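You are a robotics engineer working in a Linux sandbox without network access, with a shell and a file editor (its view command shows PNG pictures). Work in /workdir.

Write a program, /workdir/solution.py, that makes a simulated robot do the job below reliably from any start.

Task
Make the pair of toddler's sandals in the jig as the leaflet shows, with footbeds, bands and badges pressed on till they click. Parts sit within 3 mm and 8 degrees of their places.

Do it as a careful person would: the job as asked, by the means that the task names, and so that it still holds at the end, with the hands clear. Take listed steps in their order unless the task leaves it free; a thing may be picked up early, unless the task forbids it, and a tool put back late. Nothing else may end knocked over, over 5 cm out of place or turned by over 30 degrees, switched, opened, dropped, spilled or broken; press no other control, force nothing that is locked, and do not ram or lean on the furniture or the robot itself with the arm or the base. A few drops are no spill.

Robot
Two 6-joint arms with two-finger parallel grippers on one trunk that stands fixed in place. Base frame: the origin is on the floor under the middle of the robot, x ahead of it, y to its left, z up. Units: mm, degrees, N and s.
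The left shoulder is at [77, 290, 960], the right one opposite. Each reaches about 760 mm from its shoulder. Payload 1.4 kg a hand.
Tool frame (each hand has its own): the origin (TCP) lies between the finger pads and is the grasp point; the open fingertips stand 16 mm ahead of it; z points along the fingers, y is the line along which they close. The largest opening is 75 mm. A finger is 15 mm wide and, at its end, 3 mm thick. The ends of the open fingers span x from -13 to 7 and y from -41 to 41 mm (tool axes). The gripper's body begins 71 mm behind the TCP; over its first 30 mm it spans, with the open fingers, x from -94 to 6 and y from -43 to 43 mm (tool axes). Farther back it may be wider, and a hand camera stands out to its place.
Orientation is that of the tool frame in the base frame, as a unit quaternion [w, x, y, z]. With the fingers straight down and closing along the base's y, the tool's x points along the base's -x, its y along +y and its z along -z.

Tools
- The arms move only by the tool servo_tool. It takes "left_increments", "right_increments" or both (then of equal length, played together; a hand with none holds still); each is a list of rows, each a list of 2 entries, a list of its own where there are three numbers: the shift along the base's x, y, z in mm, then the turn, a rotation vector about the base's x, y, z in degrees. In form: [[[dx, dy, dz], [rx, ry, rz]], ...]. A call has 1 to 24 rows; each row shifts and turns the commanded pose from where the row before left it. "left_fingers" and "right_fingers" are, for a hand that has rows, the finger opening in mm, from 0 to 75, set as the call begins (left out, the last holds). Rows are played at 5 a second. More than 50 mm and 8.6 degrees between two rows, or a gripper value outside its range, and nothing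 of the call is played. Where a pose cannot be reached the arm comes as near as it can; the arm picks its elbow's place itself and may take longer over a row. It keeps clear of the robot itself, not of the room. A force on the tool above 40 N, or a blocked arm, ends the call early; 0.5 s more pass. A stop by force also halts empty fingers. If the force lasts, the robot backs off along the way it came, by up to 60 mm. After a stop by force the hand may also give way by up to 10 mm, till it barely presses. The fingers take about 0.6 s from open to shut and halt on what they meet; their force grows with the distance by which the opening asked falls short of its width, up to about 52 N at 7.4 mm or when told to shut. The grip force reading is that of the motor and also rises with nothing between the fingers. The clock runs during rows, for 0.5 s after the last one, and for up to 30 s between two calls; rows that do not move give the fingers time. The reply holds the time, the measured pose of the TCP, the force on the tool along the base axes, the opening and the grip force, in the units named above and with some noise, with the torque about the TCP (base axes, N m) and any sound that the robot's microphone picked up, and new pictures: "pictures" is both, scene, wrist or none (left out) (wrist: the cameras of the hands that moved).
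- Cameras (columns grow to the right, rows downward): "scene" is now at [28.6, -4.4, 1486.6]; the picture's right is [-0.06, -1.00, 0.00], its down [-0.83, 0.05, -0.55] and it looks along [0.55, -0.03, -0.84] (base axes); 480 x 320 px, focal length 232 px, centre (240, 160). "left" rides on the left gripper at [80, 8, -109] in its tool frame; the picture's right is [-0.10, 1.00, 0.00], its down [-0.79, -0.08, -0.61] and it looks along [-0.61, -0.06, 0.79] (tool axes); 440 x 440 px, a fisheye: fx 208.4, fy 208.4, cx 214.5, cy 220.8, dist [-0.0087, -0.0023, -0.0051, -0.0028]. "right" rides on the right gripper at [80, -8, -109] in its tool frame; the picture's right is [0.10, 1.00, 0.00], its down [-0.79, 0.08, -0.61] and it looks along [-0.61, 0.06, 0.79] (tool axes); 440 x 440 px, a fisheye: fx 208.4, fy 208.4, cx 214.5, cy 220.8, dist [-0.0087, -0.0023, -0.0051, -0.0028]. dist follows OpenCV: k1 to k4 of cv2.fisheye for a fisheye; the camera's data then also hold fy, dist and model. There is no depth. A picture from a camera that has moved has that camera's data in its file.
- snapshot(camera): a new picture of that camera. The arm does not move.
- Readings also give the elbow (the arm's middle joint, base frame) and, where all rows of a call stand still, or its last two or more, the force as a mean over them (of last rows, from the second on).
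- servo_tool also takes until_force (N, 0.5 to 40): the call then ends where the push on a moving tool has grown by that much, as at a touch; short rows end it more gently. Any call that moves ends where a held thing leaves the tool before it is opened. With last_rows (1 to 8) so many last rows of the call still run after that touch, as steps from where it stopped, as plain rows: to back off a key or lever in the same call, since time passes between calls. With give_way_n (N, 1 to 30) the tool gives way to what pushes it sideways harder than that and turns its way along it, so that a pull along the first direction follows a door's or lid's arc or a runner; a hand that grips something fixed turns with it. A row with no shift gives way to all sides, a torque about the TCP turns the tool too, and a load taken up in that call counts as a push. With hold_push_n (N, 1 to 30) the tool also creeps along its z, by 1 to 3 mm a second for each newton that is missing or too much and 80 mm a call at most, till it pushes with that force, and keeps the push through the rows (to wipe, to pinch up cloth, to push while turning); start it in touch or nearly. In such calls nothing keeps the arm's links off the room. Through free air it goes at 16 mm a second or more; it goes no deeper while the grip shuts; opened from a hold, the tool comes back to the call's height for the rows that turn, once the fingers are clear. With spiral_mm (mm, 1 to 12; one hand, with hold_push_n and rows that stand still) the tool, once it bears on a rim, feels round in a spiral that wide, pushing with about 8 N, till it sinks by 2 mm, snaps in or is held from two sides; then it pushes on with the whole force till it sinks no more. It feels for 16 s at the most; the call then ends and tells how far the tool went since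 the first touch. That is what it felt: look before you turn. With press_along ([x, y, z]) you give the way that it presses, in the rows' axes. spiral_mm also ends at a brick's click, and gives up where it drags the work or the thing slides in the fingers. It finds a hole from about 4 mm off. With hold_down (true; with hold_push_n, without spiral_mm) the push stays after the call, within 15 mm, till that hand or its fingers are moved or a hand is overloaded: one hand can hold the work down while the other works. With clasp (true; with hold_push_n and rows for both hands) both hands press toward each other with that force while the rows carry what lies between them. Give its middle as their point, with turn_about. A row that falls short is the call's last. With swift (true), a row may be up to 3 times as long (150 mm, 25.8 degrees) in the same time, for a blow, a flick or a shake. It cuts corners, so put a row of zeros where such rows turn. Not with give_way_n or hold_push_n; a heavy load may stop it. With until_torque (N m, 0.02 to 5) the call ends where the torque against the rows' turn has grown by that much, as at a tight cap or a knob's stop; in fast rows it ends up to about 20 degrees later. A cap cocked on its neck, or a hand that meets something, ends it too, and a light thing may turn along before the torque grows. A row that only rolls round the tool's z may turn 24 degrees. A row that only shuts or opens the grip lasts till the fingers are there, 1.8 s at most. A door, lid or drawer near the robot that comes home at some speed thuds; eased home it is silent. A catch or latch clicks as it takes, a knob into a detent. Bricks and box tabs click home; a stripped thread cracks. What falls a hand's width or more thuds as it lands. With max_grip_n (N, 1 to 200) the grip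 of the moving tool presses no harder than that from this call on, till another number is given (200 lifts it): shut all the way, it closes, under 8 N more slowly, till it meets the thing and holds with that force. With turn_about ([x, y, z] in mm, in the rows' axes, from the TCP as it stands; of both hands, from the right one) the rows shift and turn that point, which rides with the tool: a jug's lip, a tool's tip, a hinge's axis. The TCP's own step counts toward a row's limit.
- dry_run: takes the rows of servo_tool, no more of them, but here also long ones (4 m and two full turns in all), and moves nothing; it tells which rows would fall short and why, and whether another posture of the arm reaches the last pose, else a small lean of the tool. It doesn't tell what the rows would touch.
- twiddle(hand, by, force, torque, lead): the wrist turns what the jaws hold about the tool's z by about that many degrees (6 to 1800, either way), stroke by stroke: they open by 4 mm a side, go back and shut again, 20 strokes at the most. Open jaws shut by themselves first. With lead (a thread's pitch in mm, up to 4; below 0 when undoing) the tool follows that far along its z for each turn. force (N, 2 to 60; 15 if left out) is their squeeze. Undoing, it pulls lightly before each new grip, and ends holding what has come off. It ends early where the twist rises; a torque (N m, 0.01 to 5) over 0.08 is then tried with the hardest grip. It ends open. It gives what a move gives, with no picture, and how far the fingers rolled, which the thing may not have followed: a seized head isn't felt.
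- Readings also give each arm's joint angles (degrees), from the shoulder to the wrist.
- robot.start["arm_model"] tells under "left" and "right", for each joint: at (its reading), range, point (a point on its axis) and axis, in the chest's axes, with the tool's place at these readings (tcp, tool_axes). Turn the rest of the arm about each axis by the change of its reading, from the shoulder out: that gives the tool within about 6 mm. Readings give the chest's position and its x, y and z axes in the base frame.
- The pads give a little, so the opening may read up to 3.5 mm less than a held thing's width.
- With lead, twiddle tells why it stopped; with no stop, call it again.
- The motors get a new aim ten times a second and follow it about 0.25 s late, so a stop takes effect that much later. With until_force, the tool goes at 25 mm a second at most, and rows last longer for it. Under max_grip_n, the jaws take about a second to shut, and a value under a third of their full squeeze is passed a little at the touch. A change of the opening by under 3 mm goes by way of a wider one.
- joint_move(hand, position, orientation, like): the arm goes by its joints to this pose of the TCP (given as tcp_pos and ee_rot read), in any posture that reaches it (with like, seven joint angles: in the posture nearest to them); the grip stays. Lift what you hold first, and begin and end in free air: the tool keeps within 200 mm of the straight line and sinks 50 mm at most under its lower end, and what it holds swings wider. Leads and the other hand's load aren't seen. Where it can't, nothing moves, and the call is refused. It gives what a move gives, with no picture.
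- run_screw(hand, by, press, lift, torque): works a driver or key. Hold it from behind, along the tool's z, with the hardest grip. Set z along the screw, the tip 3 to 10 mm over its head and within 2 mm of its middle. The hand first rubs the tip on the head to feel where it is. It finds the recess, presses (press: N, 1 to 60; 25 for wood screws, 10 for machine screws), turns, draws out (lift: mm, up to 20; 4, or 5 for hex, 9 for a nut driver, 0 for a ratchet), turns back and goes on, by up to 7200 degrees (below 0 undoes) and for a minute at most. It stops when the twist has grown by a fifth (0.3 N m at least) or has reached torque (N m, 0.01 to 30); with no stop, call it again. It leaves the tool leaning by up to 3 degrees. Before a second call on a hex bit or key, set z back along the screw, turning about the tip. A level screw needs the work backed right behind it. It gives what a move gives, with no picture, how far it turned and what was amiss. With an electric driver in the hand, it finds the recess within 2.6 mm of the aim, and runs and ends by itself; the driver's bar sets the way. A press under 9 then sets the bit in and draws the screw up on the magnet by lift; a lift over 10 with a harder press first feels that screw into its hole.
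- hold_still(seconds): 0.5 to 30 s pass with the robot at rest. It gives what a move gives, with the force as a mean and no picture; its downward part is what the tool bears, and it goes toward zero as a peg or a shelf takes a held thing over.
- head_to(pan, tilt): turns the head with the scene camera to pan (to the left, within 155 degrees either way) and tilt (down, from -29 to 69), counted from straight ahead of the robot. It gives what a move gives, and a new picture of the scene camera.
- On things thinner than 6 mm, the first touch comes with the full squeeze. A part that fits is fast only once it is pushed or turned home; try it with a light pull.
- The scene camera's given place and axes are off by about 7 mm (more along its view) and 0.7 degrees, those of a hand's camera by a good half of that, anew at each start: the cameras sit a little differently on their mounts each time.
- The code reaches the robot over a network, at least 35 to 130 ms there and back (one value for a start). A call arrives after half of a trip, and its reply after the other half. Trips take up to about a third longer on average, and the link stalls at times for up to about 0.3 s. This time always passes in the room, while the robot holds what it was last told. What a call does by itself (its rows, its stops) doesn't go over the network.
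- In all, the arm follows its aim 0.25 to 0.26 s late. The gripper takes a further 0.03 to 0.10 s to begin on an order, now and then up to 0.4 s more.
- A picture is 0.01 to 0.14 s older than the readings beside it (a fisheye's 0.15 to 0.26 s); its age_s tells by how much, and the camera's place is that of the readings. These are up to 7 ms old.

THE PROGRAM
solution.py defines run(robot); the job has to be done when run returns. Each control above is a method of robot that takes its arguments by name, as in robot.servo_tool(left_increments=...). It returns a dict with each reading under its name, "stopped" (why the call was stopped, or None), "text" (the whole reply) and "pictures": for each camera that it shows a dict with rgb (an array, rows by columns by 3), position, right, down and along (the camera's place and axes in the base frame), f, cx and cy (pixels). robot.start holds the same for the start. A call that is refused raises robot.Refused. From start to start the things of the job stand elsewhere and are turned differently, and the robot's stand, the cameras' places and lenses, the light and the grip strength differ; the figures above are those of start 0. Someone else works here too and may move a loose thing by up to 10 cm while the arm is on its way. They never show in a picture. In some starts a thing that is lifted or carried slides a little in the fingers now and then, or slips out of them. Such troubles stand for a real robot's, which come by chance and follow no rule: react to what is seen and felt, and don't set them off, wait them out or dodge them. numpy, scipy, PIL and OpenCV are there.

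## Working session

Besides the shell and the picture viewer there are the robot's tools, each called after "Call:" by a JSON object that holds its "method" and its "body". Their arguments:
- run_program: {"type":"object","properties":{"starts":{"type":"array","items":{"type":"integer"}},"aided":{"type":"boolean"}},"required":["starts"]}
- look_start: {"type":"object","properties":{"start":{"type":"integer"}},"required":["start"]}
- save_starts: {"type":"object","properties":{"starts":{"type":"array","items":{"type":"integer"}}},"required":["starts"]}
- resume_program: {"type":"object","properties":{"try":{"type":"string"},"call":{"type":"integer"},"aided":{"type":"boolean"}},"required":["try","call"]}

Start 0 reads:
time_s: 0.0
left_tcp_pos: [308.4, 127.8, 960.5]
left_ee_rot: [0.0, 0.003, 1.0, -0.003]
left_force: [0.3, 0.1, 0.0]
left_torque: [0.03, 0.01, 0.0]
left_width: 74.9
left_gripper_force: 0.1
left_joint angles: [30.4, 14.6, 0.0, 92.5, 72.7, 89.7, 30.1]
left_elbow: [134.9, 256.0, 1215.0]
right_tcp_pos: [250.6, -469.0, 1020.7]
right_ee_rot: [0.001, 0.003, 1.0, -0.003]
right_force: [0.1, -0.1, -0.2]
right_torque: [-0.05, 0.03, -0.04]
right_width: 74.9
right_gripper_force: 0.0
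right_joint angles: [-35.6, 4.1, 0.0, 91.1, 84.5, 90.3, -35.4]
right_elbow: [90.9, -323.3, 1223.0]
chest position: [0.0, -0.0, 959.9]
chest axes: [[1.0, -0.0004, 0.0], [0.0004, 1.0, 0.0], [0.0, 0.0, 1.0]]
head pan, tilt: [-3.3, 56.8]
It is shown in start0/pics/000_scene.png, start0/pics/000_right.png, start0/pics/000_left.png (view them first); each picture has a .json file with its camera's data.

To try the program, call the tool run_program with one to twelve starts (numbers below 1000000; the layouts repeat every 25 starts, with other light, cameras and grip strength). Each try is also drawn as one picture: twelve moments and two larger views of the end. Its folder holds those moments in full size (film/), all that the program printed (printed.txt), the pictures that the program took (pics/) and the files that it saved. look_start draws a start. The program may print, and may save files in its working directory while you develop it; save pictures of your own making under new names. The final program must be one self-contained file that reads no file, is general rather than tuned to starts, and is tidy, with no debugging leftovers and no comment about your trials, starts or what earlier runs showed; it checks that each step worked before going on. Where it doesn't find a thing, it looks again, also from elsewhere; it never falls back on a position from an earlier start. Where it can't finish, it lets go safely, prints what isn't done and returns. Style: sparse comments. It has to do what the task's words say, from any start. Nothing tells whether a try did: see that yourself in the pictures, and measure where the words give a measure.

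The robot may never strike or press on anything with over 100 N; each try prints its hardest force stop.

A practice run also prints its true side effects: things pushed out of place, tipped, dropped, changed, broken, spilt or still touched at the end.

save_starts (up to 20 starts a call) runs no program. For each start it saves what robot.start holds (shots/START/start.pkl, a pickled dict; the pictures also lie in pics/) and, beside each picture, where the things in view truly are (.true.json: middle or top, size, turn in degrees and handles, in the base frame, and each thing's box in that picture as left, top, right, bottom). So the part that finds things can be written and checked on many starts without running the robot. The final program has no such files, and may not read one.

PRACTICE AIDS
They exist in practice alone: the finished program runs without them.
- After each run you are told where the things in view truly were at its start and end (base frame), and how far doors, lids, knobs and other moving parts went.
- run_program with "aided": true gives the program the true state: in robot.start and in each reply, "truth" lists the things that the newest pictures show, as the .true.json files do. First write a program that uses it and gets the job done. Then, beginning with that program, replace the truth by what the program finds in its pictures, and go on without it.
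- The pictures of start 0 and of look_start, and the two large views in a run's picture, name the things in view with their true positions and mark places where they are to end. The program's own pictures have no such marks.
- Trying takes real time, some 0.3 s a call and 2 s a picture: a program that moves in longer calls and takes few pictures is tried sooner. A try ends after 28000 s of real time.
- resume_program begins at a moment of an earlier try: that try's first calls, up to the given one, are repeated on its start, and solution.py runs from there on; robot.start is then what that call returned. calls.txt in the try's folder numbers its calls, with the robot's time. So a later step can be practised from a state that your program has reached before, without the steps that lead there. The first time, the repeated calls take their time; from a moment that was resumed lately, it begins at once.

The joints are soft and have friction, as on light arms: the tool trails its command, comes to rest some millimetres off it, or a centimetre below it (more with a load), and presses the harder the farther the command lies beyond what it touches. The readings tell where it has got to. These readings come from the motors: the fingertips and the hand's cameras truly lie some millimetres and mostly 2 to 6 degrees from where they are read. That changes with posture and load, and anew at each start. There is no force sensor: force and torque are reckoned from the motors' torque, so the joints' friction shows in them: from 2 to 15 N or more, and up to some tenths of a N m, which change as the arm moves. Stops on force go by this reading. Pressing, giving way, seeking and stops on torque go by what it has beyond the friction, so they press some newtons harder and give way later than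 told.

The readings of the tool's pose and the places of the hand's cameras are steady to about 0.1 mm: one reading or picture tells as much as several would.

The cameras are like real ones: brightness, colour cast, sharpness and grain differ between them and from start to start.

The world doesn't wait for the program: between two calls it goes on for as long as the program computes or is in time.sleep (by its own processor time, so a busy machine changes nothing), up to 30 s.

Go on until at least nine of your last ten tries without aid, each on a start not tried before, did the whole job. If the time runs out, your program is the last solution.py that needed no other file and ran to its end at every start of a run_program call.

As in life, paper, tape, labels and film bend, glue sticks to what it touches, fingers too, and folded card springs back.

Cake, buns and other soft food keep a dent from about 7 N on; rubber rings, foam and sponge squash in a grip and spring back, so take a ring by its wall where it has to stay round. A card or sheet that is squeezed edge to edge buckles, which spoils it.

```bash
cd /workdir; ls -laR . | head -50; for f in start0/pics/*.json; do echo $f; cat $f; echo; done; nproc; free -g; python3 -c "import numpy, scipy, cv2, PIL; print(numpy.__version__, scipy.__version__, cv2.__version__, PIL.__version__)"; pip list 2>/dev/null
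```

```text
.:
total 16
drwxr-xr-x  4 agent agent 4096 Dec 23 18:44 .
drwxr-xr-x 22 root  root  4096 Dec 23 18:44 ..
drwxr-xr-x  2 agent agent 4096 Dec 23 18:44 pics
drwxr-xr-x  3 agent agent 4096 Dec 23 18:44 start0

./pics:
total 8
drwxr-xr-x 2 agent agent 4096 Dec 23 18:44 .
drwxr-xr-x 4 agent agent 4096 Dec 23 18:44 ..

./start0:
total 12
drwxr-xr-x 3 agent agent 4096 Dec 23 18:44 .
drwxr-xr-x 4 agent agent 4096 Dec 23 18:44 ..
drwxr-xr-x 2 agent agent 4096 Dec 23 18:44 pics

./start0/pics:
total 788
drwxr-xr-x 2 agent agent   4096 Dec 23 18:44 .
drwxr-xr-x 3 agent agent   4096 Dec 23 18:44 ..
-rw-r--r-- 1 agent agent    277 Jan  1  1970 000_left.json
-rw-r--r-- 1 agent agent 255931 Jan  1  1970 000_left.png
-rw-r--r-- 1 agent agent    276 Jan  1  1970 000_right.json
-rw-r--r-- 1 agent agent 284659 Jan  1  1970 000_right.png
-rw-r--r-- 1 agent agent    193 Jan  1  1970 000_scene.json
-rw-r--r-- 1 agent agent 241489 Jan  1  1970 000_scene.png
start0/pics/000_left.json
{"position": [228.0, 137.9, 1069.3], "right": [0.1011, 0.9949, -0.0053], "down": [0.7865, -0.0766, 0.6128], "along": [0.6093, -0.0661, -0.7903], "f": 208.4, "cx": 214.5, "cy": 220.8, "fy": 208.4, "dist": [-0.0087, -0.0023, -0.0051, -0.0028], "model": "fisheye", "age_s": 0.218}
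start0/pics/000_right.json
{"position": [168.7, -475.9, 1130.7], "right": [-0.0944, 0.9955, -0.0063], "down": [0.7863, 0.0785, 0.613], "along": [0.6107, 0.0529, -0.7901], "f": 208.4, "cx": 214.5, "cy": 220.8, "fy": 208.4, "dist": [-0.0087, -0.0023, -0.0051, -0.0028], "model": "fisheye", "age_s": 0.221}
start0/pics/000_scene.json
{"position": [28.6, -4.4, 1486.6], "right": [-0.0584, -0.9983, 0.0], "down": [-0.835, 0.0489, -0.5481], "along": [0.5472, -0.032, -0.8364], "f": 231.8, "cx": 240.0, "cy": 160.0, "age_s": 0.023}
2
               total        used        free      shared  buff/cache   available
Mem:               3           0           3           0           0           3
Swap:              0           0           0
2.3.5 1.16.1 4.12.0 12.3.0
```

View /workdir/start0/pics/000_scene.png

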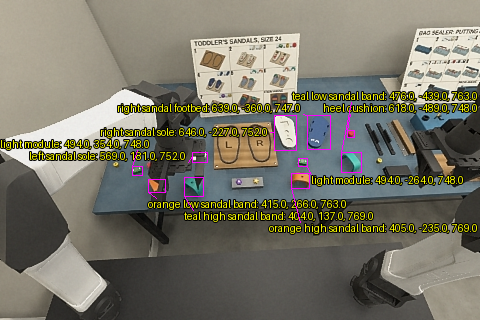

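View /workdir/start0/pics/000_left.png

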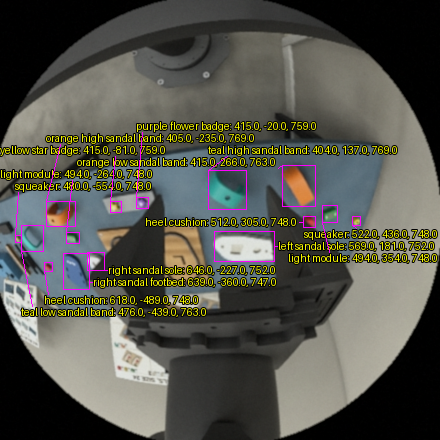

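View /workdir/start0/pics/000_right.png

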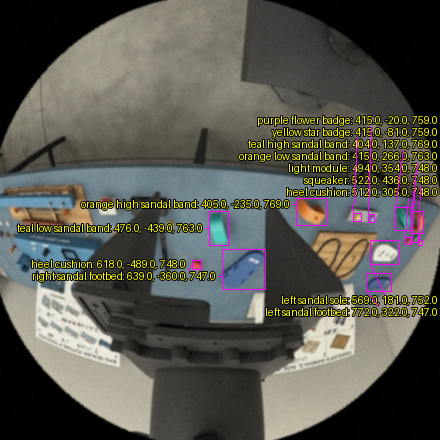

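Call:
{"method": "save_starts", "body": {"starts": [0,1,2,3,4,5,6,7,8,9,10,11,12,13,14,15,16,17,18,19]}}

```text
shots/0: start.pkl, pics/000_scene.true.json, pics/000_right.true.json, pics/000_left.true.json
shots/1: start.pkl, pics/000_scene.true.json, pics/000_right.true.json, pics/000_left.true.json
shots/2: start.pkl, pics/000_scene.true.json, pics/000_right.true.json, pics/000_left.true.json
shots/3: start.pkl, pics/000_scene.true.json, pics/000_right.true.json, pics/000_left.true.json
shots/4: start.pkl, pics/000_scene.true.json, pics/000_right.true.json, pics/000_left.true.json
shots/5: start.pkl, pics/000_scene.true.json, pics/000_right.true.json, pics/000_left.true.json
shots/6: start.pkl, pics/000_scene.true.json, pics/000_right.true.json, pics/000_left.true.json
shots/7: start.pkl, pics/000_scene.true.json, pics/000_right.true.json, pics/000_left.true.json
shots/8: start.pkl, pics/000_scene.true.json, pics/000_right.true.json, pics/000_left.true.json
shots/9: start.pkl, pics/000_scene.true.json, pics/000_right.true.json, pics/000_left.true.json
shots/10: start.pkl, pics/000_scene.true.json, pics/000_right.true.json, pics/000_left.true.json
shots/11: start.pkl, pics/000_scene.true.json, pics/000_right.true.json, pics/000_left.true.json
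shots/12: start.pkl, pics/000_scene.true.json, pics/000_right.true.json, pics/000_left.true.json
shots/13: start.pkl, pics/000_scene.true.json, pics/000_right.true.json, pics/000_left.true.json
shots/14: start.pkl, pics/000_scene.true.json, pics/000_right.true.json, pics/000_left.true.json
shots/15: start.pkl, pics/000_scene.true.json, pics/000_right.true.json, pics/000_left.true.json
shots/16: start.pkl, pics/000_scene.true.json, pics/000_right.true.json, pics/000_left.true.json
shots/17: start.pkl, pics/000_scene.true.json, pics/000_right.true.json, pics/000_left.true.json
shots/18: start.pkl, pics/000_scene.true.json, pics/000_right.true.json, pics/000_left.true.json
shots/19: start.pkl, pics/000_scene.true.json, pics/000_right.true.json, pics/000_left.true.json
```

Call:
{"method": "look_start", "body": {"start": 1}}

```text
time_s: 0.0
left_tcp_pos: [326.4, 356.0, 960.2]
left_ee_rot: [0.004, 0.003, 1.0, 0.004]
left_force: [-0.1, 0.0, 0.7]
left_torque: [-0.01, -0.04, -0.01]
left_width: 75.0
left_gripper_force: 0.0
left_joint angles: [-10.0, 9.0, 0.0, 99.2, 71.2, 90.4, -10.3]
left_elbow: [121.1, 311.0, 1221.0]
right_tcp_pos: [268.5, 47.9, 961.0]
right_ee_rot: [-0.001, -0.003, 1.0, 0.003]
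right_force: [-0.3, 0.1, 0.7]
right_torque: [0.01, 0.02, -0.01]
right_width: 75.0
right_gripper_force: 0.1
right_joint angles: [53.9, 36.9, 0.0, 60.0, 82.8, 89.7, 53.6]
right_elbow: [164.8, -156.0, 1170.8]
chest position: [-0.1, 0.1, 959.8]
chest axes: [[1.0, -0.0004, 0.0], [0.0004, 1.0, 0.0], [0.0, 0.0, 1.0]]
head pan, tilt: [11.5, 53.3]
pictures: runs/002_start1/pics/000_scene.png, runs/002_start1/pics/000_right.png, runs/002_start1/pics/000_left.png
```

```bash
cd /workdir; ls -R shots/0 runs; cat shots/0/pics/000_scene.true.json; echo; python3 -c "
import pickle
d=pickle.load(open('shots/0/start.pkl','rb'))
for k,v in d.items():
    if k=='pictures':
        for c,p in v.items(): print(c,{a:(b if a!='rgb' else b.shape) for a,b in p.items()})
    else: print(k,':',v)
"
```

```text
runs:
002_start1

runs/002_start1:
pics

runs/002_start1/pics:
000_left.json
000_left.png
000_right.json
000_right.png
000_scene.json
000_scene.png

shots/0:
pics
start.pkl

shots/0/pics:
000_left.json
000_left.png
000_left.true.json
000_right.json
000_right.png
000_right.true.json
000_scene.json
000_scene.png
000_scene.true.json
{"time_s": 0.0, "things": [{"name": "left sandal sole", "centre": [569.0, 181.0, 752.0], "size": [78.0, 173.0, 25.0], "yaw": 168.0, "tilt": 0, "foot_top_z": [740.0, 765.0], "box": [192, 152, 207, 162]}, {"name": "heel cushion", "centre": [512.0, 305.0, 748.0], "size": [26.0, 26.0, 16.0], "yaw": 174.0, "tilt": 0, "foot_top_z": [740.0, 756.0]}, {"name": "squeaker", "centre": [522.0, 436.0, 748.0], "size": [16.0, 16.0, 16.0], "yaw": 86.0, "tilt": 0, "foot_top_z": [740.0, 756.0]}, {"name": "light module", "centre": [494.0, 354.0, 748.0], "size": [30.0, 22.0, 16.0], "yaw": 108.0, "tilt": 0, "foot_top_z": [740.0, 756.0], "box": [132, 166, 142, 175]}, {"name": "right sandal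 sole", "centre": [646.0, -227.0, 752.0], "size": [78.0, 173.0, 25.0], "yaw": -88.0, "tilt": 0, "foot_top_z": [740.0, 765.0], "box": [274, 115, 296, 150]}, {"name": "heel cushion", "centre": [618.0, -489.0, 748.0], "size": [26.0, 26.0, 16.0], "yaw": 21.0, "tilt": 0, "foot_top_z": [740.0, 756.0], "box": [347, 130, 354, 137]}, {"name": "squeaker", "centre": [480.0, -554.0, 748.0], "size": [16.0, 16.0, 16.0], "yaw": -153.0, "tilt": 0, "foot_top_z": [740.0, 756.0]}, {"name": "light module", "centre": [494.0, -264.0, 748.0], "size": [30.0, 22.0, 16.0], "yaw": -105.0, "tilt": 0, "foot_top_z": [740.0, 756.0], "box": [298, 158, 307, 166]}, {"name": "left sandal footbed", "centre": [772.0, 322.0, 747.0], "size": [78.0, 173.0, 14.0], "yaw": 175.0, "tilt": 0, "foot_top_z": [740.0, 754.0]}, {"name": "orange low sandal band", "centre": [415.0, 266.0, 763.0], "size": [69.0, 28.0, 45.0], "yaw": -148.0, "tilt": 0, "foot_top_z": [740.0, 785.0], "box": [148, 179, 165, 192]}, {"name": "teal high sandal band", "centre": [404.0, 137.0, 769.0], "size": [60.0, 28.0, 57.0], "yaw": 52.0, "tilt": 0, "foot_top_z": [740.0, 797.0], "box": [184, 177, 203, 196]}, {"name": "yellow star badge", "centre": [415.0, -81.0, 759.0], "size": [20.0, 21.0, 16.0], "yaw": -90.0, "tilt": 0, "foot_top_z": [751.0, 767.0]}, {"name": "right sandal footbed", "centre": [639.0, -360.0, 747.0], "size": [78.0, 173.0, 14.0], "yaw": -117.0, "tilt": 0, "foot_top_z": [740.0, 754.0], "box": [307, 115, 330, 149]}, {"name": "teal low sandal band", "centre": [476.0, -439.0, 763.0], "size": [69.0, 28.0, 45.0], "yaw": 18.0, "tilt": 0, "foot_top_z": [740.0, 785.0], "box": [341, 152, 361, 172]}, {"name": "orange high sandal band", "centre": [405.0, -235.0, 769.0], "size": [60.0, 28.0, 57.0], "yaw": 75.0, "tilt": 0, "foot_top_z": [740.0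, 797.0], "box": [291, 173, 309, 188]}, {"name": "purple flower badge", "centre": [415.0, -20.0, 759.0], "size": [22.0, 20.0, 16.0], "yaw": -90.0, "tilt": 0, "foot_top_z": [751.0, 767.0]}]}
stopped : None
text : time_s: 0.0
left_tcp_pos: [308.4, 127.8, 960.5]
left_ee_rot: [0.0, 0.003, 1.0, -0.003]
left_force: [0.3, 0.1, 0.0]
left_torque: [0.03, 0.01, 0.0]
left_width: 74.9
left_gripper_force: 0.1
left_joint angles: [30.4, 14.6, 0.0, 92.5, 72.7, 89.7, 30.1]
left_elbow: [134.9, 256.0, 1215.0]
right_tcp_pos: [250.6, -469.0, 1020.7]
right_ee_rot: [0.001, 0.003, 1.0, -0.003]
right_force: [0.1, -0.1, -0.2]
right_torque: [-0.05, 0.03, -0.04]
right_width: 74.9
right_gripper_force: 0.0
right_joint angles: [-35.6, 4.1, 0.0, 91.1, 84.5, 90.3, -35.4]
right_elbow: [90.9, -323.3, 1223.0]
chest position: [0.0, -0.0, 959.9]
chest axes: [[1.0, -0.0004, 0.0], [0.0004, 1.0, 0.0], [0.0, 0.0, 1.0]]
head pan, tilt: [-3.3, 56.8]
time_s : 0.0
left_tcp_pos : [308.4, 127.8, 960.5]
left_ee_rot : [0.0, 0.003, 1.0, -0.003]
left_force : [0.3, 0.1, 0.0]
left_torque : [0.03, 0.01, 0.0]
left_width : 74.9
left_gripper_force : 0.1
left_joint angles : [30.4, 14.6, 0.0, 92.5, 72.7, 89.7, 30.1]
left_elbow : [134.9, 256.0, 1215.0]
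right_tcp_pos : [250.6, -469.0, 1020.7]
right_ee_rot : [0.001, 0.003, 1.0, -0.003]
right_force : [0.1, -0.1, -0.2]
right_torque : [-0.05, 0.03, -0.04]
right_width : 74.9
right_gripper_force : 0.0
right_joint angles : [-35.6, 4.1, 0.0, 91.1, 84.5, 90.3, -35.4]
right_elbow : [90.9, -323.3, 1223.0]
chest position : [0.0, -0.0, 959.9]
chest axes : [[1.0, -0.0004, 0.0], [0.0004, 1.0, 0.0], [0.0, 0.0, 1.0]]
head pan, tilt : [-3.3, 56.8]
scene {'position': array([  28.6,   -4.4, 1486.6]), 'right': array([-0.0584, -0.9983,  0.    ]), 'down': array([-0.835 ,  0.0489, -0.5481]), 'along': array([ 0.5472, -0.032 , -0.8364]), 'f': 231.8, 'cx': 240.0, 'cy': 160.0, 'age_s': 0.023, 'rgb': (320, 480, 3)}
right {'position': array([ 168.7, -475.9, 1130.7]), 'right': array([-0.0944,  0.9955, -0.0063]), 'down': array([0.7863, 0.0785, 0.613 ]), 'along': array([ 0.6107,  0.0529, -0.7901]), 'f': 208.4, 'cx': 214.5, 'cy': 220.8, 'fy': 208.4, 'dist': array([-0.0087, -0.0023, -0.0051, -0.0028]), 'model': 'fisheye', 'age_s': 0.221, 'rgb': (440, 440, 3)}
left {'position': array([ 228. ,  137.9, 1069.3]), 'right': array([ 0.1011,  0.9949, -0.0053]), 'down': array([ 0.7865, -0.0766,  0.6128]), 'along': array([ 0.6093, -0.0661, -0.7903]), 'f': 208.4, 'cx': 214.5, 'cy': 220.8, 'fy': 208.4, 'dist': array([-0.0087, -0.0023, -0.0051, -0.0028]), 'model': 'fisheye', 'age_s': 0.218, 'rgb': (440, 440, 3)}
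arm_model : {'left': {'at': [30.35, 14.6, 0.0, 92.53, 72.68, 89.68, 30.07], 'range': [[-148.0, 173.0], [-88.0, 118.0], [0.0, 0.0], [2.0, 175.0], [-88.0, 88.0], [2.0, 178.0], [-118.0, 118.0]], 'point': [[60.0, 300.0, -40.9], [77.2, 289.9, 0.0], [77.2, 289.9, 0.0], [134.7, 256.2, 255.5], [352.0, 129.0, 240.7], [386.3, 108.9, 166.8], [352.2, 128.7, 131.4]], 'axis': [[0.0, 0.0, -1.0], [0.5053, 0.8629, 0.0], [0.0, 0.0, 0.0], [0.5053, 0.8629, 0.0], [0.5053, 0.8629, 0.0], [0.8629, -0.5053, 0.0035], [-0.0001, 0.0066, 1.0]], 'slides': [False, False, False, False, False, False, False], 'tcp': [308.2, 128.0, 0.4], 'tool_axes': [[-1.0, 0.0049, -0.0002], [0.0049, 1.0, -0.0066], [0.0001, -0.0066, -1.0]]}, 'right': {'at': [-35.59, 4.05, 0.0, 91.1, 84.53, 90.3, -35.36], 'range': [[-148.0, 173.0], [-88.0, 118.0], [0.0, 0.0], [2.0, 175.0], [-88.0, 88.0], [2.0, 178.0], [-118.0, 118.0]], 'point': [[60.0, -300.0, -40.9], [76.3, -311.6, 0.0], [76.3, -311.6, 0.0], [91.5, -322.5, 263.3], [294.3, -467.6, 301.1], [326.7, -490.9, 227.3], [294.6, -468.1, 191.8]], 'axis': [[0.0, 0.0, 1.0], [0.582, 0.8132, 0.0], [0.0, 0.0, 0.0], [0.582, 0.8132, 0.0], [0.582, 0.8132, 0.0], [-0.8132, 0.5819, -0.0056], [0.0015, -0.0075, -1.0]], 'slides': [False, False, False, False, False, False, False], 'tcp': [250.8, -468.9, 60.7], 'tool_axes': [[-1.0, 0.0041, -0.0015], [0.0041, 1.0, -0.0075], [0.0015, -0.0075, -1.0]]}}
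```

View /workdir/runs/002_start1/pics/000_scene.png

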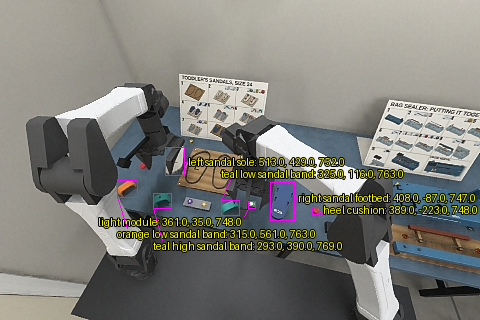

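Call:
{"method": "save_starts", "body": {"starts": [20,21,22,23,24,25,26,50]}}

```text
shots/20: start.pkl, pics/000_scene.true.json, pics/000_right.true.json, pics/000_left.true.json
shots/21: start.pkl, pics/000_scene.true.json, pics/000_right.true.json, pics/000_left.true.json
shots/22: start.pkl, pics/000_scene.true.json, pics/000_right.true.json, pics/000_left.true.json
shots/23: start.pkl, pics/000_scene.true.json, pics/000_right.true.json, pics/000_left.true.json
shots/24: start.pkl, pics/000_scene.true.json, pics/000_right.true.json, pics/000_left.true.json
shots/25: start.pkl, pics/000_scene.true.json, pics/000_right.true.json, pics/000_left.true.json
shots/26: start.pkl, pics/000_scene.true.json, pics/000_right.true.json, pics/000_left.true.json
shots/50: start.pkl, pics/000_scene.true.json, pics/000_right.true.json, pics/000_left.true.json
```

```bash
cd /workdir; mkdir -p v; python3 -c "
from PIL import Image
im=Image.open('shots/0/pics/000_scene.png'); im.resize((1440,960),Image.LANCZOS).save('v/a.png')
W=Image.new('RGB',(480*4,320*5))
for i in range(20):
    W.paste(Image.open(f'shots/{i}/pics/000_scene.png'),((i%4)*480,(i//4)*320))
W.save('v/b.png')
"
```

```text
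(no output)
```

View /workdir/v/a.png

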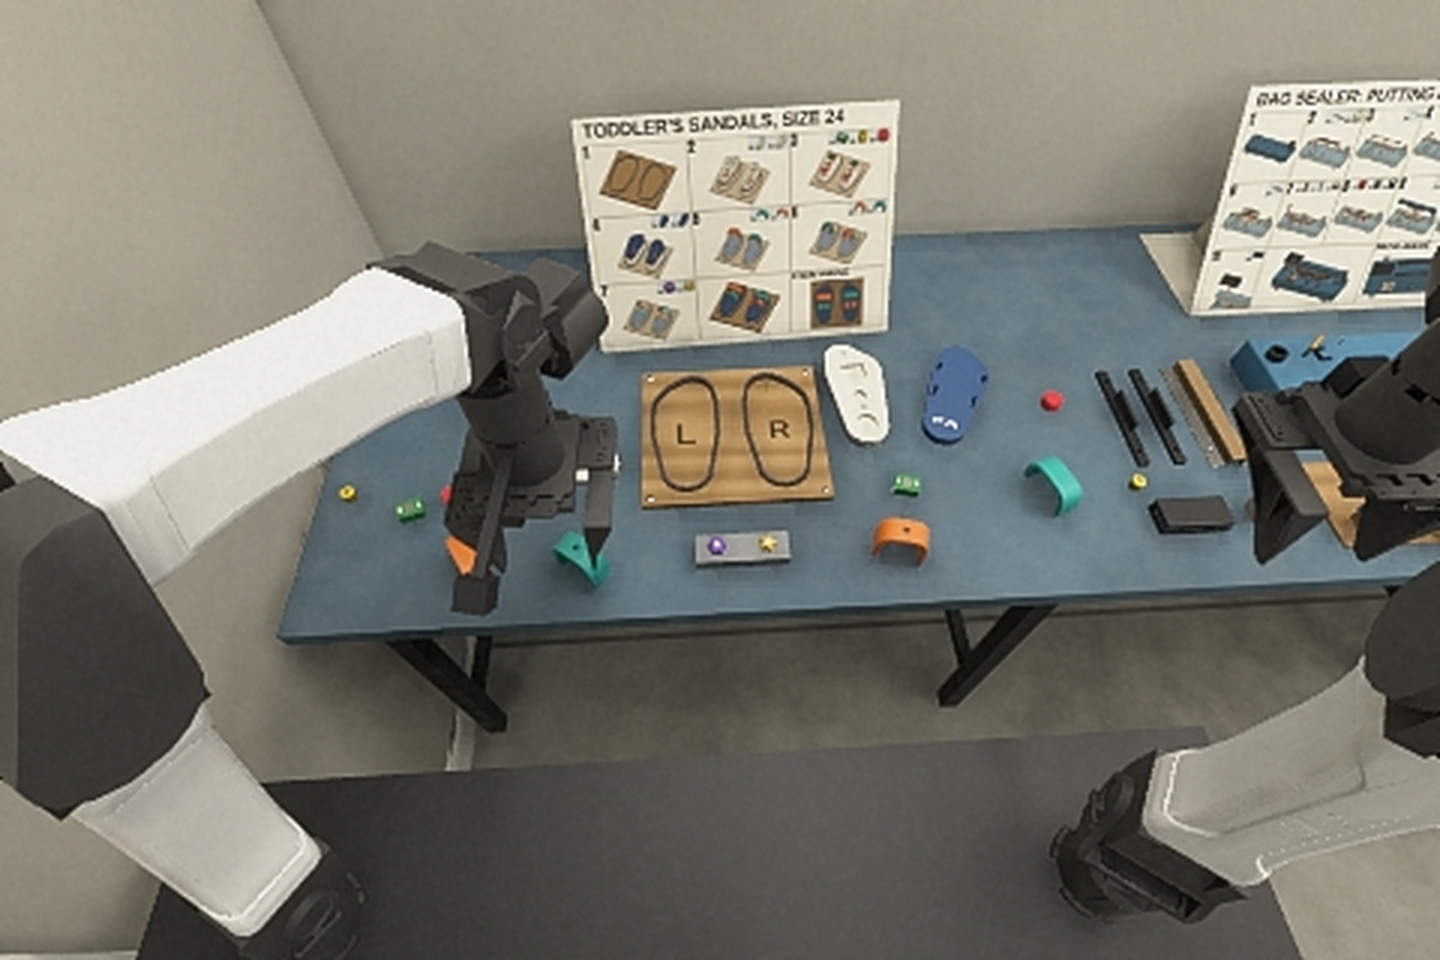

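View /workdir/v/b.png

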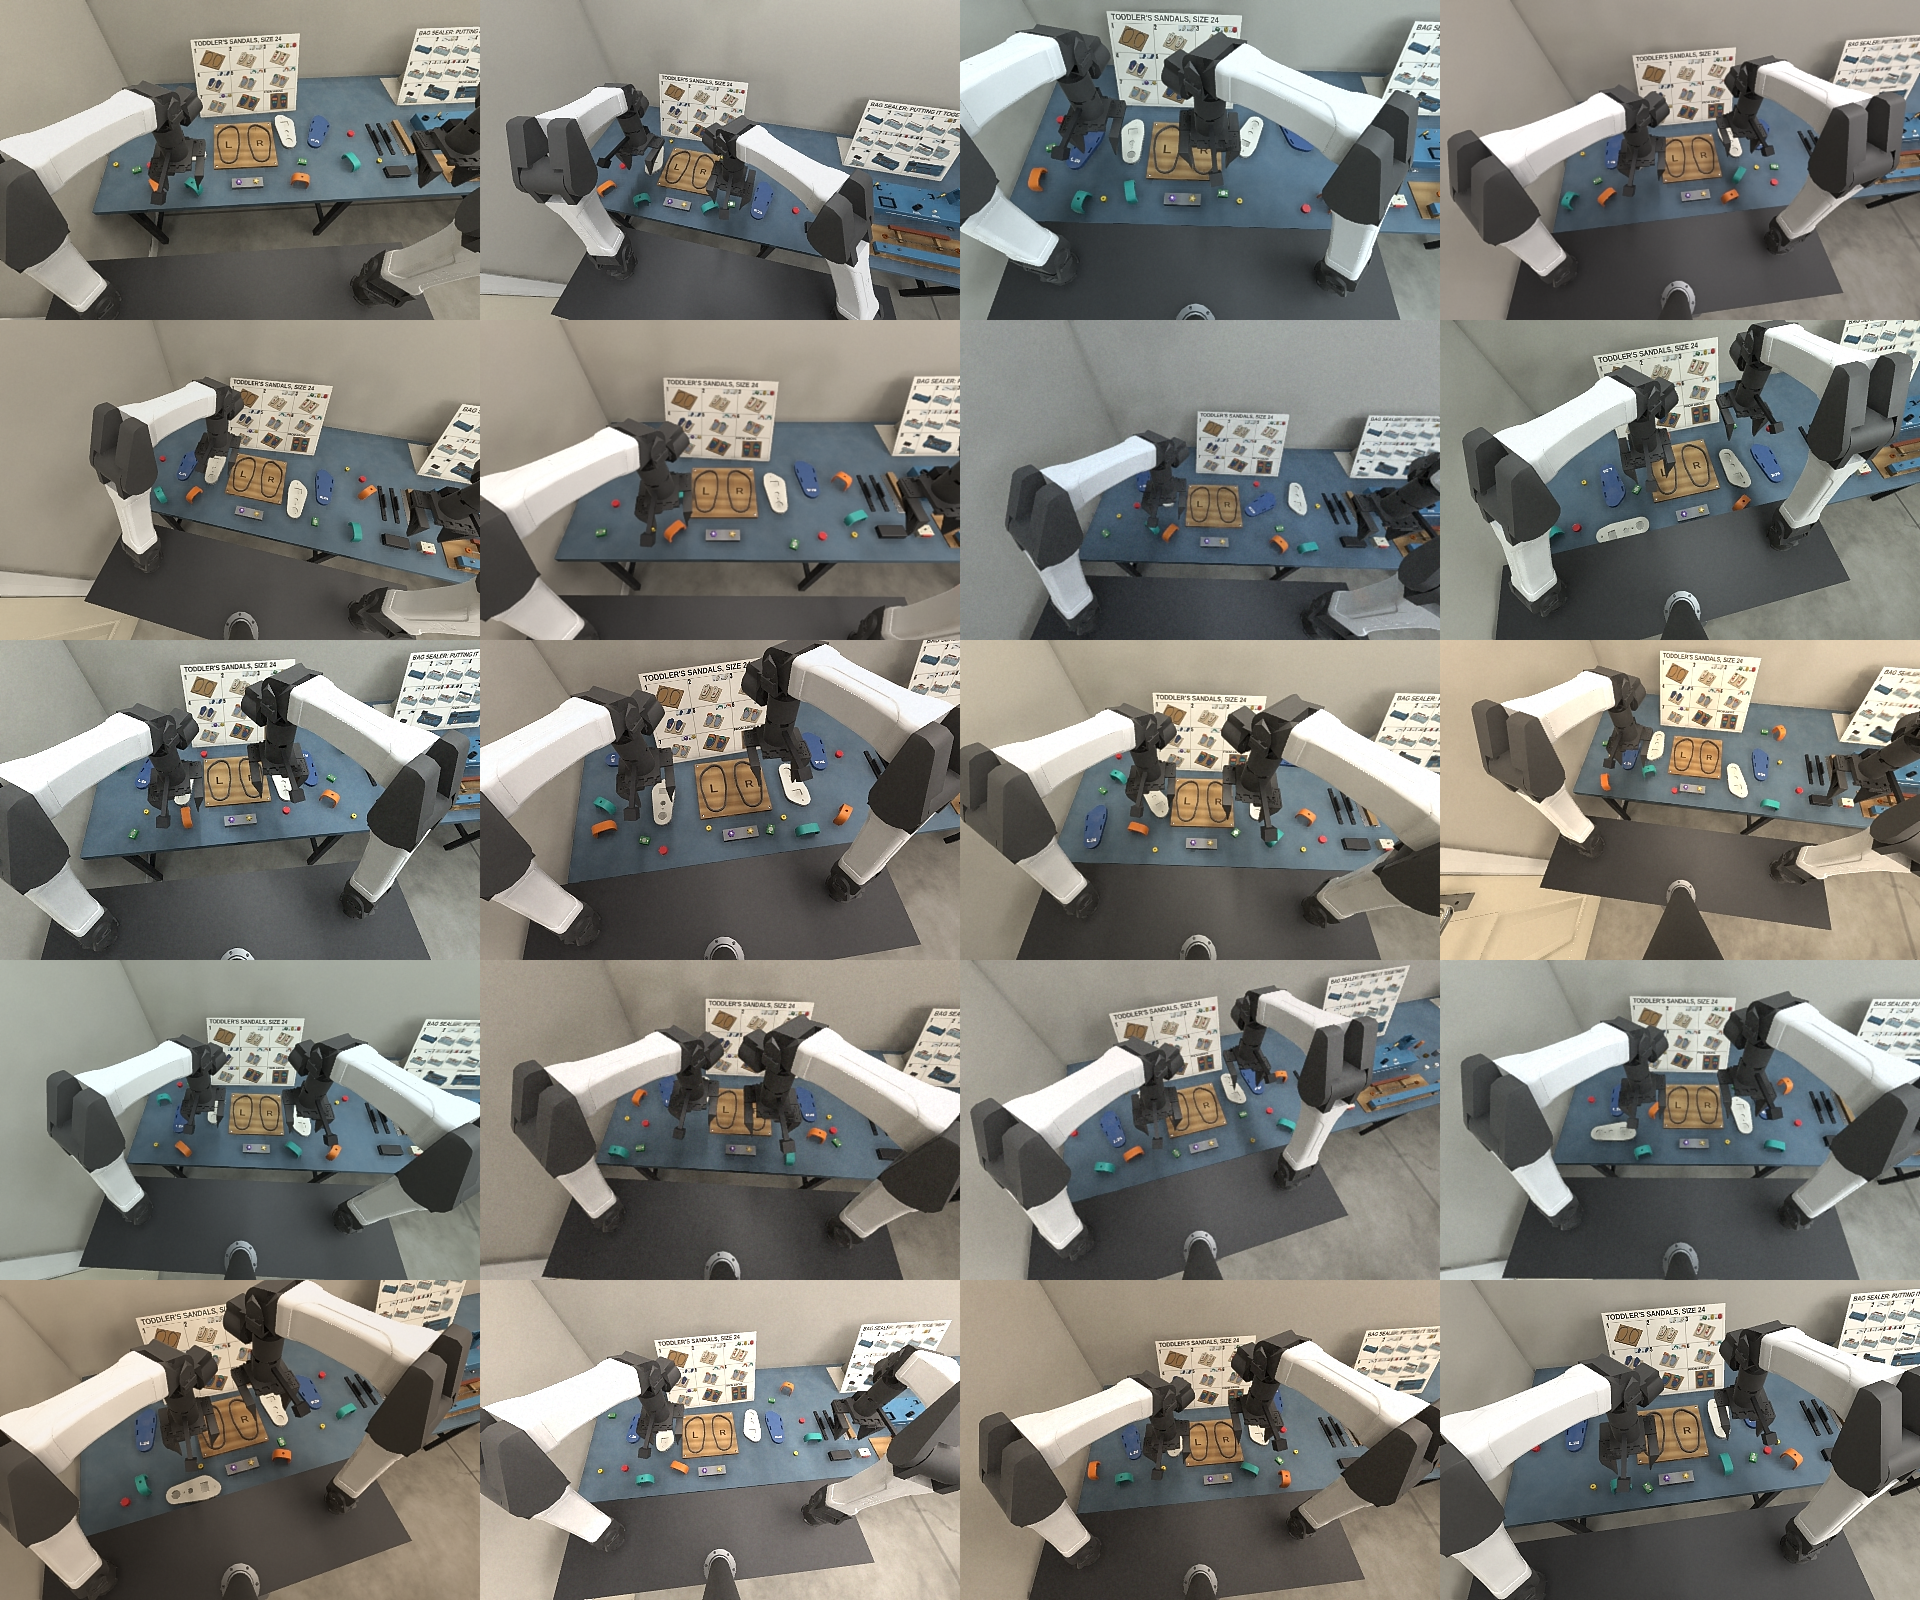

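```bash
cd /workdir; cat > tab.py <<'E'
import json,pickle,glob,numpy as np
import sys
def things(s):
    out={}
    for c in ['scene','left','right']:
        for t in json.load(open(f'shots/{s}/pics/000_{c}.true.json'))['things']:
            out[(t['name'],tuple(t['centre']))]=t
    return list(out.values())
if __name__=='__main__':
    for s in list(range(27))+[50]:
        T=things(s)
        ab={'left sandal sole':'LS','right sandal sole':'RS','heel cushion':'hc','squeaker':'sq','light module':'lm','left sandal footbed':'LF','right sandal footbed':'RF','orange low sandal band':'OL','teal high sandal band':'TH','teal low sandal band':'TL','orange high sandal band':'OH','yellow star badge':'YS','purple flower badge':'PF'}
        print(s,len(T),' '.join(f"{ab.get(t['name'],t['name'])}({t['centre'][0]:.0f},{t['centre'][1]:.0f},{t['yaw']:.0f})" for t in T), set(t['foot_top_z'][0] for t in T), set(t['tilt'] for t in T))
E
python3 tab.py
```

```text
0 16 LS(569,181,168) hc(512,305,174) sq(522,436,86) lm(494,354,108) RS(646,-227,-88) hc(618,-489,21) sq(480,-554,-153) lm(494,-264,-105) LF(772,322,175) OL(415,266,-148) TH(404,137,52) YS(415,-81,-90) RF(639,-360,-117) TL(476,-439,18) OH(405,-235,75) PF(415,-20,-90) {740.0, 751.0} {0}
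1 16 LS(513,429,102) hc(443,563,20) sq(637,397,-105) lm(679,683,120) RS(504,45,-90) hc(389,-223,87) sq(588,118,-4) lm(361,35,-86) LF(600,555,-86) OL(315,561,150) TH(293,390,-54) YS(315,219,-90) RF(408,-87,-102) TL(325,116,-51) OH(650,-54,-56) PF(315,280,-90) {740.0, 751.0} {0}
2 16 LS(468,232,-85) hc(548,502,-72) sq(260,288,-100) lm(433,500,-66) RS(502,-167,64) hc(248,-322,178) sq(265,-123,127) lm(288,-74,-94) LF(443,390,-106) OL(315,497,-176) TH(244,342,-11) YS(265,19,-90) RF(527,-328,113) TL(282,205,15) OH(267,-387,-153) PF(265,80,-90) {740.0, 751.0} {0}
3 16 LS(493,107,91) hc(654,280,176) sq(509,358,-180) lm(373,282,-67) RS(500,-294,-83) hc(283,-420,2) sq(356,-370,-104) lm(350,-444,-102) LF(509,225,-96) OL(295,234,-46) TH(295,368,-20) YS(265,-131,-90) RF(522,-439,-117) TL(327,-285,139) OH(238,-225,-72) PF(265,-70,-90) {740.0, 751.0} {0}
4 16 LS(496,248,-89) hc(488,502,16) sq(438,518,-66) lm(604,354,117) RS(421,-128,-95) hc(585,-405,-98) sq(624,-341,-93) lm(339,-208,179) LF(484,373,-92) OL(338,287,158) TH(305,419,-136) YS(315,19,-90) RF(508,-241,-93) TL(329,-349,6) OH(509,-409,-47) PF(315,80,-90) {740.0, 751.0} {0}
5 16 LS(735,394,88) hc(486,382,-8) sq(391,232,-13) lm(375,400,103) RS(534,-196,-87) hc(364,-323,77) sq(368,-427,-30) lm(336,-227,-26) LF(574,271,96) OL(376,155,137) TH(495,160,115) YS(365,-31,-90) RF(600,-325,-88) TL(423,-446,110) OH(573,-439,-139) PF(365,30,-90) {740.0, 751.0} {0}
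6 16 LS(559,166,-81) hc(476,296,12) sq(420,361,44) lm(342,392,52) RS(534,-437,78) hc(613,-265,-127) sq(493,-520,170) lm(380,-322,100) LF(640,301,-77) OL(345,126,147) TH(367,205,53) YS(315,-81,-90) RF(495,-267,-147) TL(297,-407,100) OH(307,-296,39) PF(315,-20,-90) {740.0, 751.0} {0}
7 16 LS(206,135,8) hc(255,284,-93) sq(416,252,-61) lm(344,71,-38) RS(345,-291,97) hc(489,-499,-88) sq(584,-438,-9) lm(533,-353,-83) LF(388,155,98) OL(537,-57,83) TH(240,355,124) YS(215,-131,-90) RF(342,-428,-84) TL(223,-542,139) OH(202,-267,-59) PF(215,-70,-90) {740.0, 751.0} {0}
8 16 LS(532,149,-93) hc(679,67,138) sq(431,276,59) lm(352,311,-22) RS(512,-229,-89) hc(387,-217,144) sq(341,-447,-29) lm(508,-419,44) LF(616,279,-115) OL(392,132,-172) TH(653,409,66) YS(365,-81,-90) RF(569,-334,85) TL(664,-512,-178) OH(409,-375,-132) PF(365,-20,-90) {740.0, 751.0} {0}
9 16 LS(415,137,-94) hc(246,144,59) sq(297,-3,83) lm(285,200,70) RS(415,-311,96) hc(518,-520,138) sq(299,-248,-153) lm(264,-197,156) LF(620,258,-178) OL(338,324,104) TH(419,326,57) YS(265,-131,-90) RF(548,-438,-93) TL(241,-308,91) OH(275,-432,138) PF(265,-70,-90) {740.0, 751.0} {0}
10 16 LS(444,189,128) hc(668,391,-151) sq(238,163,78) lm(479,413,55) RS(449,-226,-105) hc(294,-436,-88) sq(255,-358,22) lm(310,-125,138) LF(323,404,-83) OL(311,234,-104) TH(537,358,-113) YS(265,-31,-90) RF(672,-364,-11) TL(291,-260,135) OH(372,-385,-131) PF(265,30,-90) {740.0, 751.0} {0}
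11 16 LS(577,197,88) hc(348,77,175) sq(489,403,-141) lm(560,447,-83) RS(432,-189,103) hc(417,-465,-42) sq(553,-392,-96) lm(731,-330,90) LF(516,315,-88) OL(349,383,-159) TH(419,201,-67) YS(365,-31,-90) RF(533,-304,-91) TL(326,-329,81) OH(717,-391,-156) PF(365,30,-90) {740.0, 751.0} {0}
12 15 LS(515,138,-92) hc(646,335,46) sq(317,369,131) RS(468,-253,86) hc(588,-478,38) sq(562,-433,-156) lm(606,-283,29) LF(464,284,-95) OL(300,248,-128) TH(536,384,108) YS(315,-81,-90) RF(511,-353,-90) TL(314,-200,48) OH(307,-357,-35) PF(315,-20,-90) {740.0, 751.0} {0}
13 16 LS(571,123,84) hc(407,327,106) sq(425,405,-37) lm(302,322,-80) RS(560,-213,-85) hc(418,-411,-23) sq(478,-407,33) lm(366,-414,32) LF(574,266,-73) OL(523,375,164) TH(275,390,-96) YS(315,-81,-90) RF(539,-325,-84) TL(301,-223,-4) OH(381,-334,66) PF(315,-20,-90) {740.0, 751.0} {0}
14 16 LS(505,72,109) hc(454,385,173) sq(600,164,16) lm(264,7,-155) RS(493,-298,95) hc(344,-415,113) sq(236,-294,115) lm(357,-300,-87) LF(432,235,-73) OL(297,163,-71) TH(273,268,-108) YS(265,-131,-90) RF(522,-412,-89) TL(258,-446,47) OH(487,-524,74) PF(265,-70,-90) {740.0, 751.0} {0}
15 15 LS(362,263,-175) hc(516,386,33) lm(536,183,-16) RS(444,-251,-86) hc(408,-473,-129) sq(323,-178,-162) lm(588,-244,-117) LF(523,265,-91) OL(458,100,-37) TH(273,137,-70) YS(315,-81,-90) RF(511,-353,-90) TL(302,-351,76) OH(584,-455,18) PF(315,-20,-90) {740.0, 751.0} {0, 3}
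16 16 LS(231,72,179) hc(257,284,-3) sq(305,33,-76) RS(458,-286,-88) hc(554,-534,-64) sq(329,-426,-21) lm(312,-259,4) LF(502,197,-98) OL(524,83,41) TH(291,218,8) YS(265,-131,-90) RF(493,-443,-87) TL(357,-534,-79) OH(254,-234,66) PF(265,-70,-90) leaflet(683,-100,-93) {740.0, 751.0} {0}
17 16 LS(459,198,94) hc(311,355,-1) sq(308,450,80) lm(583,452,88) RS(465,-201,83) hc(469,-444,145) sq(307,-364,129) lm(602,-328,70) LF(512,324,-105) OL(288,130,-118) TH(247,263,-84) YS(265,-31,-90) RF(450,-311,-92) TL(366,-457,-96) OH(657,-417,55) PF(265,30,-90) {740.0, 751.0} {0}
18 16 LS(467,67,100) hc(658,145,-65) sq(332,111,70) lm(633,342,-71) RS(481,-310,92) hc(466,-430,0) sq(350,-447,83) lm(318,-366,29) LF(470,249,-75) OL(347,381,-177) TH(295,260,99) YS(265,-131,-90) RF(646,-444,76) TL(289,-230,58) OH(237,-350,-12) PF(265,-70,-90) {740.0, 751.0} {0}
19 16 LS(501,125,-90) hc(491,412,148) sq(322,210,-87) lm(296,41,31) RS(529,-240,-94) hc(374,-373,102) sq(400,-417,-70) lm(353,-316,-25) LF(547,282,-90) OL(632,184,-100) TH(308,122,-83) YS(315,-81,-90) RF(557,-360,-89) TL(340,-215,5) OH(325,-432,32) PF(315,-20,-90) {740.0, 751.0} {0}
20 16 LS(582,485,-74) hc(513,282,-18) sq(374,458,155) lm(302,266,-102) RS(555,-152,-72) hc(330,-195,117) sq(284,-329,-23) lm(418,-276,126) LF(503,361,-90) OL(294,350,24) TH(386,203,-115) YS(315,19,-90) RF(601,-322,108) TL(428,-382,-100) OH(281,167,-61) PF(315,80,-90) {740.0, 751.0} {0, 3}
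21 16 LS(521,234,-92) hc(585,384,-151) sq(590,430,5) lm(358,312,113) RS(515,-124,67) hc(554,-436,78) sq(298,-87,-119) lm(309,-241,54) LF(474,394,-163) OL(332,143,66) TH(312,478,160) YS(315,19,-90) RF(507,-280,-88) TL(346,-318,27) PF(315,80,-90) leaflet(757,90,-93) {740.0, 751.0} {0}
22 16 LS(577,198,-95) hc(350,295,94) sq(406,232,-168) lm(342,468,-89) RS(602,-206,53) hc(428,-393,52) sq(386,-197,-121) lm(345,-443,156) LF(520,353,-89) OL(352,157,69) TH(525,478,-24) YS(365,-31,-90) RF(693,-358,-81) TL(399,-288,-5) OH(575,-463,15) PF(365,30,-90) {740.0, 751.0} {0}
23 16 LS(490,135,-95) hc(565,418,-164) sq(358,262,48) lm(436,302,69) RS(506,-249,-85) hc(308,-319,-45) sq(478,-433,151) lm(552,-476,124) LF(573,289,98) OL(333,121,-30) TH(291,283,66) YS(315,-81,-90) RF(510,-363,-88) TL(333,-246,-74) OH(369,-405,-138) PF(315,-20,-90) {740.0, 751.0} {0}
24 15 LS(555,141,-81) sq(486,229,-3) lm(449,389,-120) RS(621,-214,102) hc(453,-452,-1) sq(400,-330,-119) lm(388,-475,144) LF(606,288,-72) OL(401,197,111) TH(574,427,-142) YS(415,-81,-90) RF(598,-417,-164) TL(407,-201,-146) OH(736,-431,-44) PF(415,-20,-90) {740.0, 751.0} {0}
25 16 LS(569,181,168) hc(512,305,174) sq(522,436,86) lm(494,354,108) RS(646,-227,-88) hc(618,-489,21) sq(480,-554,-153) lm(494,-264,-105) LF(772,322,175) OL(415,266,-148) TH(404,137,52) YS(415,-81,-90) RF(639,-360,-117) TL(476,-439,18) OH(405,-235,75) PF(415,-20,-90) {740.0, 751.0} {0}
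26 16 LS(513,429,102) hc(443,563,20) lm(679,683,120) RS(504,45,-90) hc(389,-223,87) sq(588,118,-4) lm(361,35,-86) LF(600,555,-86) OL(315,561,150) TH(293,390,-54) YS(315,219,-90) RF(408,-87,-102) TL(325,116,-51) OH(650,-54,-56) PF(315,280,-90) sealer handle(330,-300,-90) {740.0, 751.0} {0}
50 16 LS(569,181,168) hc(512,305,174) sq(522,436,86) lm(494,354,108) RS(646,-227,-88) hc(618,-489,21) sq(480,-554,-153) lm(494,-264,-105) LF(772,322,175) OL(415,266,-148) TH(404,137,52) YS(415,-81,-90) RF(639,-360,-117) TL(476,-439,18) OH(405,-235,75) PF(415,-20,-90) {740.0, 751.0} {0}
```

```bash
cd /workdir; cat > solution.py <<'E'
import numpy as np, pickle, os
from scipy.spatial.transform import Rotation as Rot
def q2R(q): return Rot.from_quat([q[1],q[2],q[3],q[0]]).as_matrix()
def toolR(yaw,lean,side=0):
    R0=np.diag([-1.,1,-1])
    return Rot.from_euler('z',yaw,degrees=True).as_matrix()@Rot.from_euler('y',-lean,degrees=True).as_matrix()@Rot.from_euler('x',side,degrees=True).as_matrix()@R0
LOG=[]
class H:
    def __init__(s,robot,n):
        s.r=robot;s.n=n;s.p=np.array(robot.start[n+'_tcp_pos']);s.R=q2R(robot.start[n+'_ee_rot'])
    def go(s,p,R,pic='wrist',**k):
        p=np.array(p,float)
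        d=p-s.p; rv=Rot.from_matrix(R@s.R.T).as_rotvec(degrees=True)
        n=int(max(1,np.ceil(np.linalg.norm(d)/35),np.ceil(np.linalg.norm(rv)/7)))
        rows=[[list(d/n),list(rv/n)]]*n+[[[0,0,0],[0,0,0]]]*2
        while rows:
            a={s.n+'_increments':rows[:24]}; rows=rows[24:]
            if pic and not rows:a['pictures']=pic
            o=s.r.servo_tool(**a,**k)
        s.p=p;s.R=R
        e=Rot.from_matrix(q2R(o[s.n+'_ee_rot'])@R.T).as_rotvec(degrees=True)
        print(s.n,p.round(),'err',(np.array(o[s.n+'_tcp_pos'])-p).round(1),e.round(1),o['stopped'],o[s.n+'_force'],o[s.n+'_joint angles'])
        LOG.append(o)
        return o
    def cam(s,c,R,**k):
        return s.go(np.array(c)-R@np.array([80,8 if s.n=='left' else -8,-109]),R,**k)
def run(robot):
    print(os.getcwd(),os.listdir('.'),os.path.exists('/workdir/tab.py'))
    L=H(robot,'left');Rr=H(robot,'right')
    Rr.go([200,-420,1000],toolR(0,0),pic=None)
    o=L.cam([440,50,930],toolR(0,65))
    print(o['text'])
    for z in (930,860):
        for y in (150,50,-50):
            L.cam([520,y,z],toolR(0,65))
    L.cam([440,50,930],toolR(0,65),pic=None)
    L.go([400,50,900],toolR(0,0))
    L.go([430,50,830],toolR(0,0))
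    L.go([468,232,900],toolR(0,0))
    L.go([468,232,810],toolR(0,0))
    L.go([443,390,810],toolR(0,0))
    L.go([433,500,810],toolR(0,0))
    L.go([315,497,850],toolR(0,0))
    L.go([244,342,850],toolR(0,0))
    L.go([265,80,850],toolR(0,0))
    L.go([265,80,800],toolR(0,0))
    pickle.dump(LOG,open('log.pkl','wb'))
E
```

```text
(no output)
```

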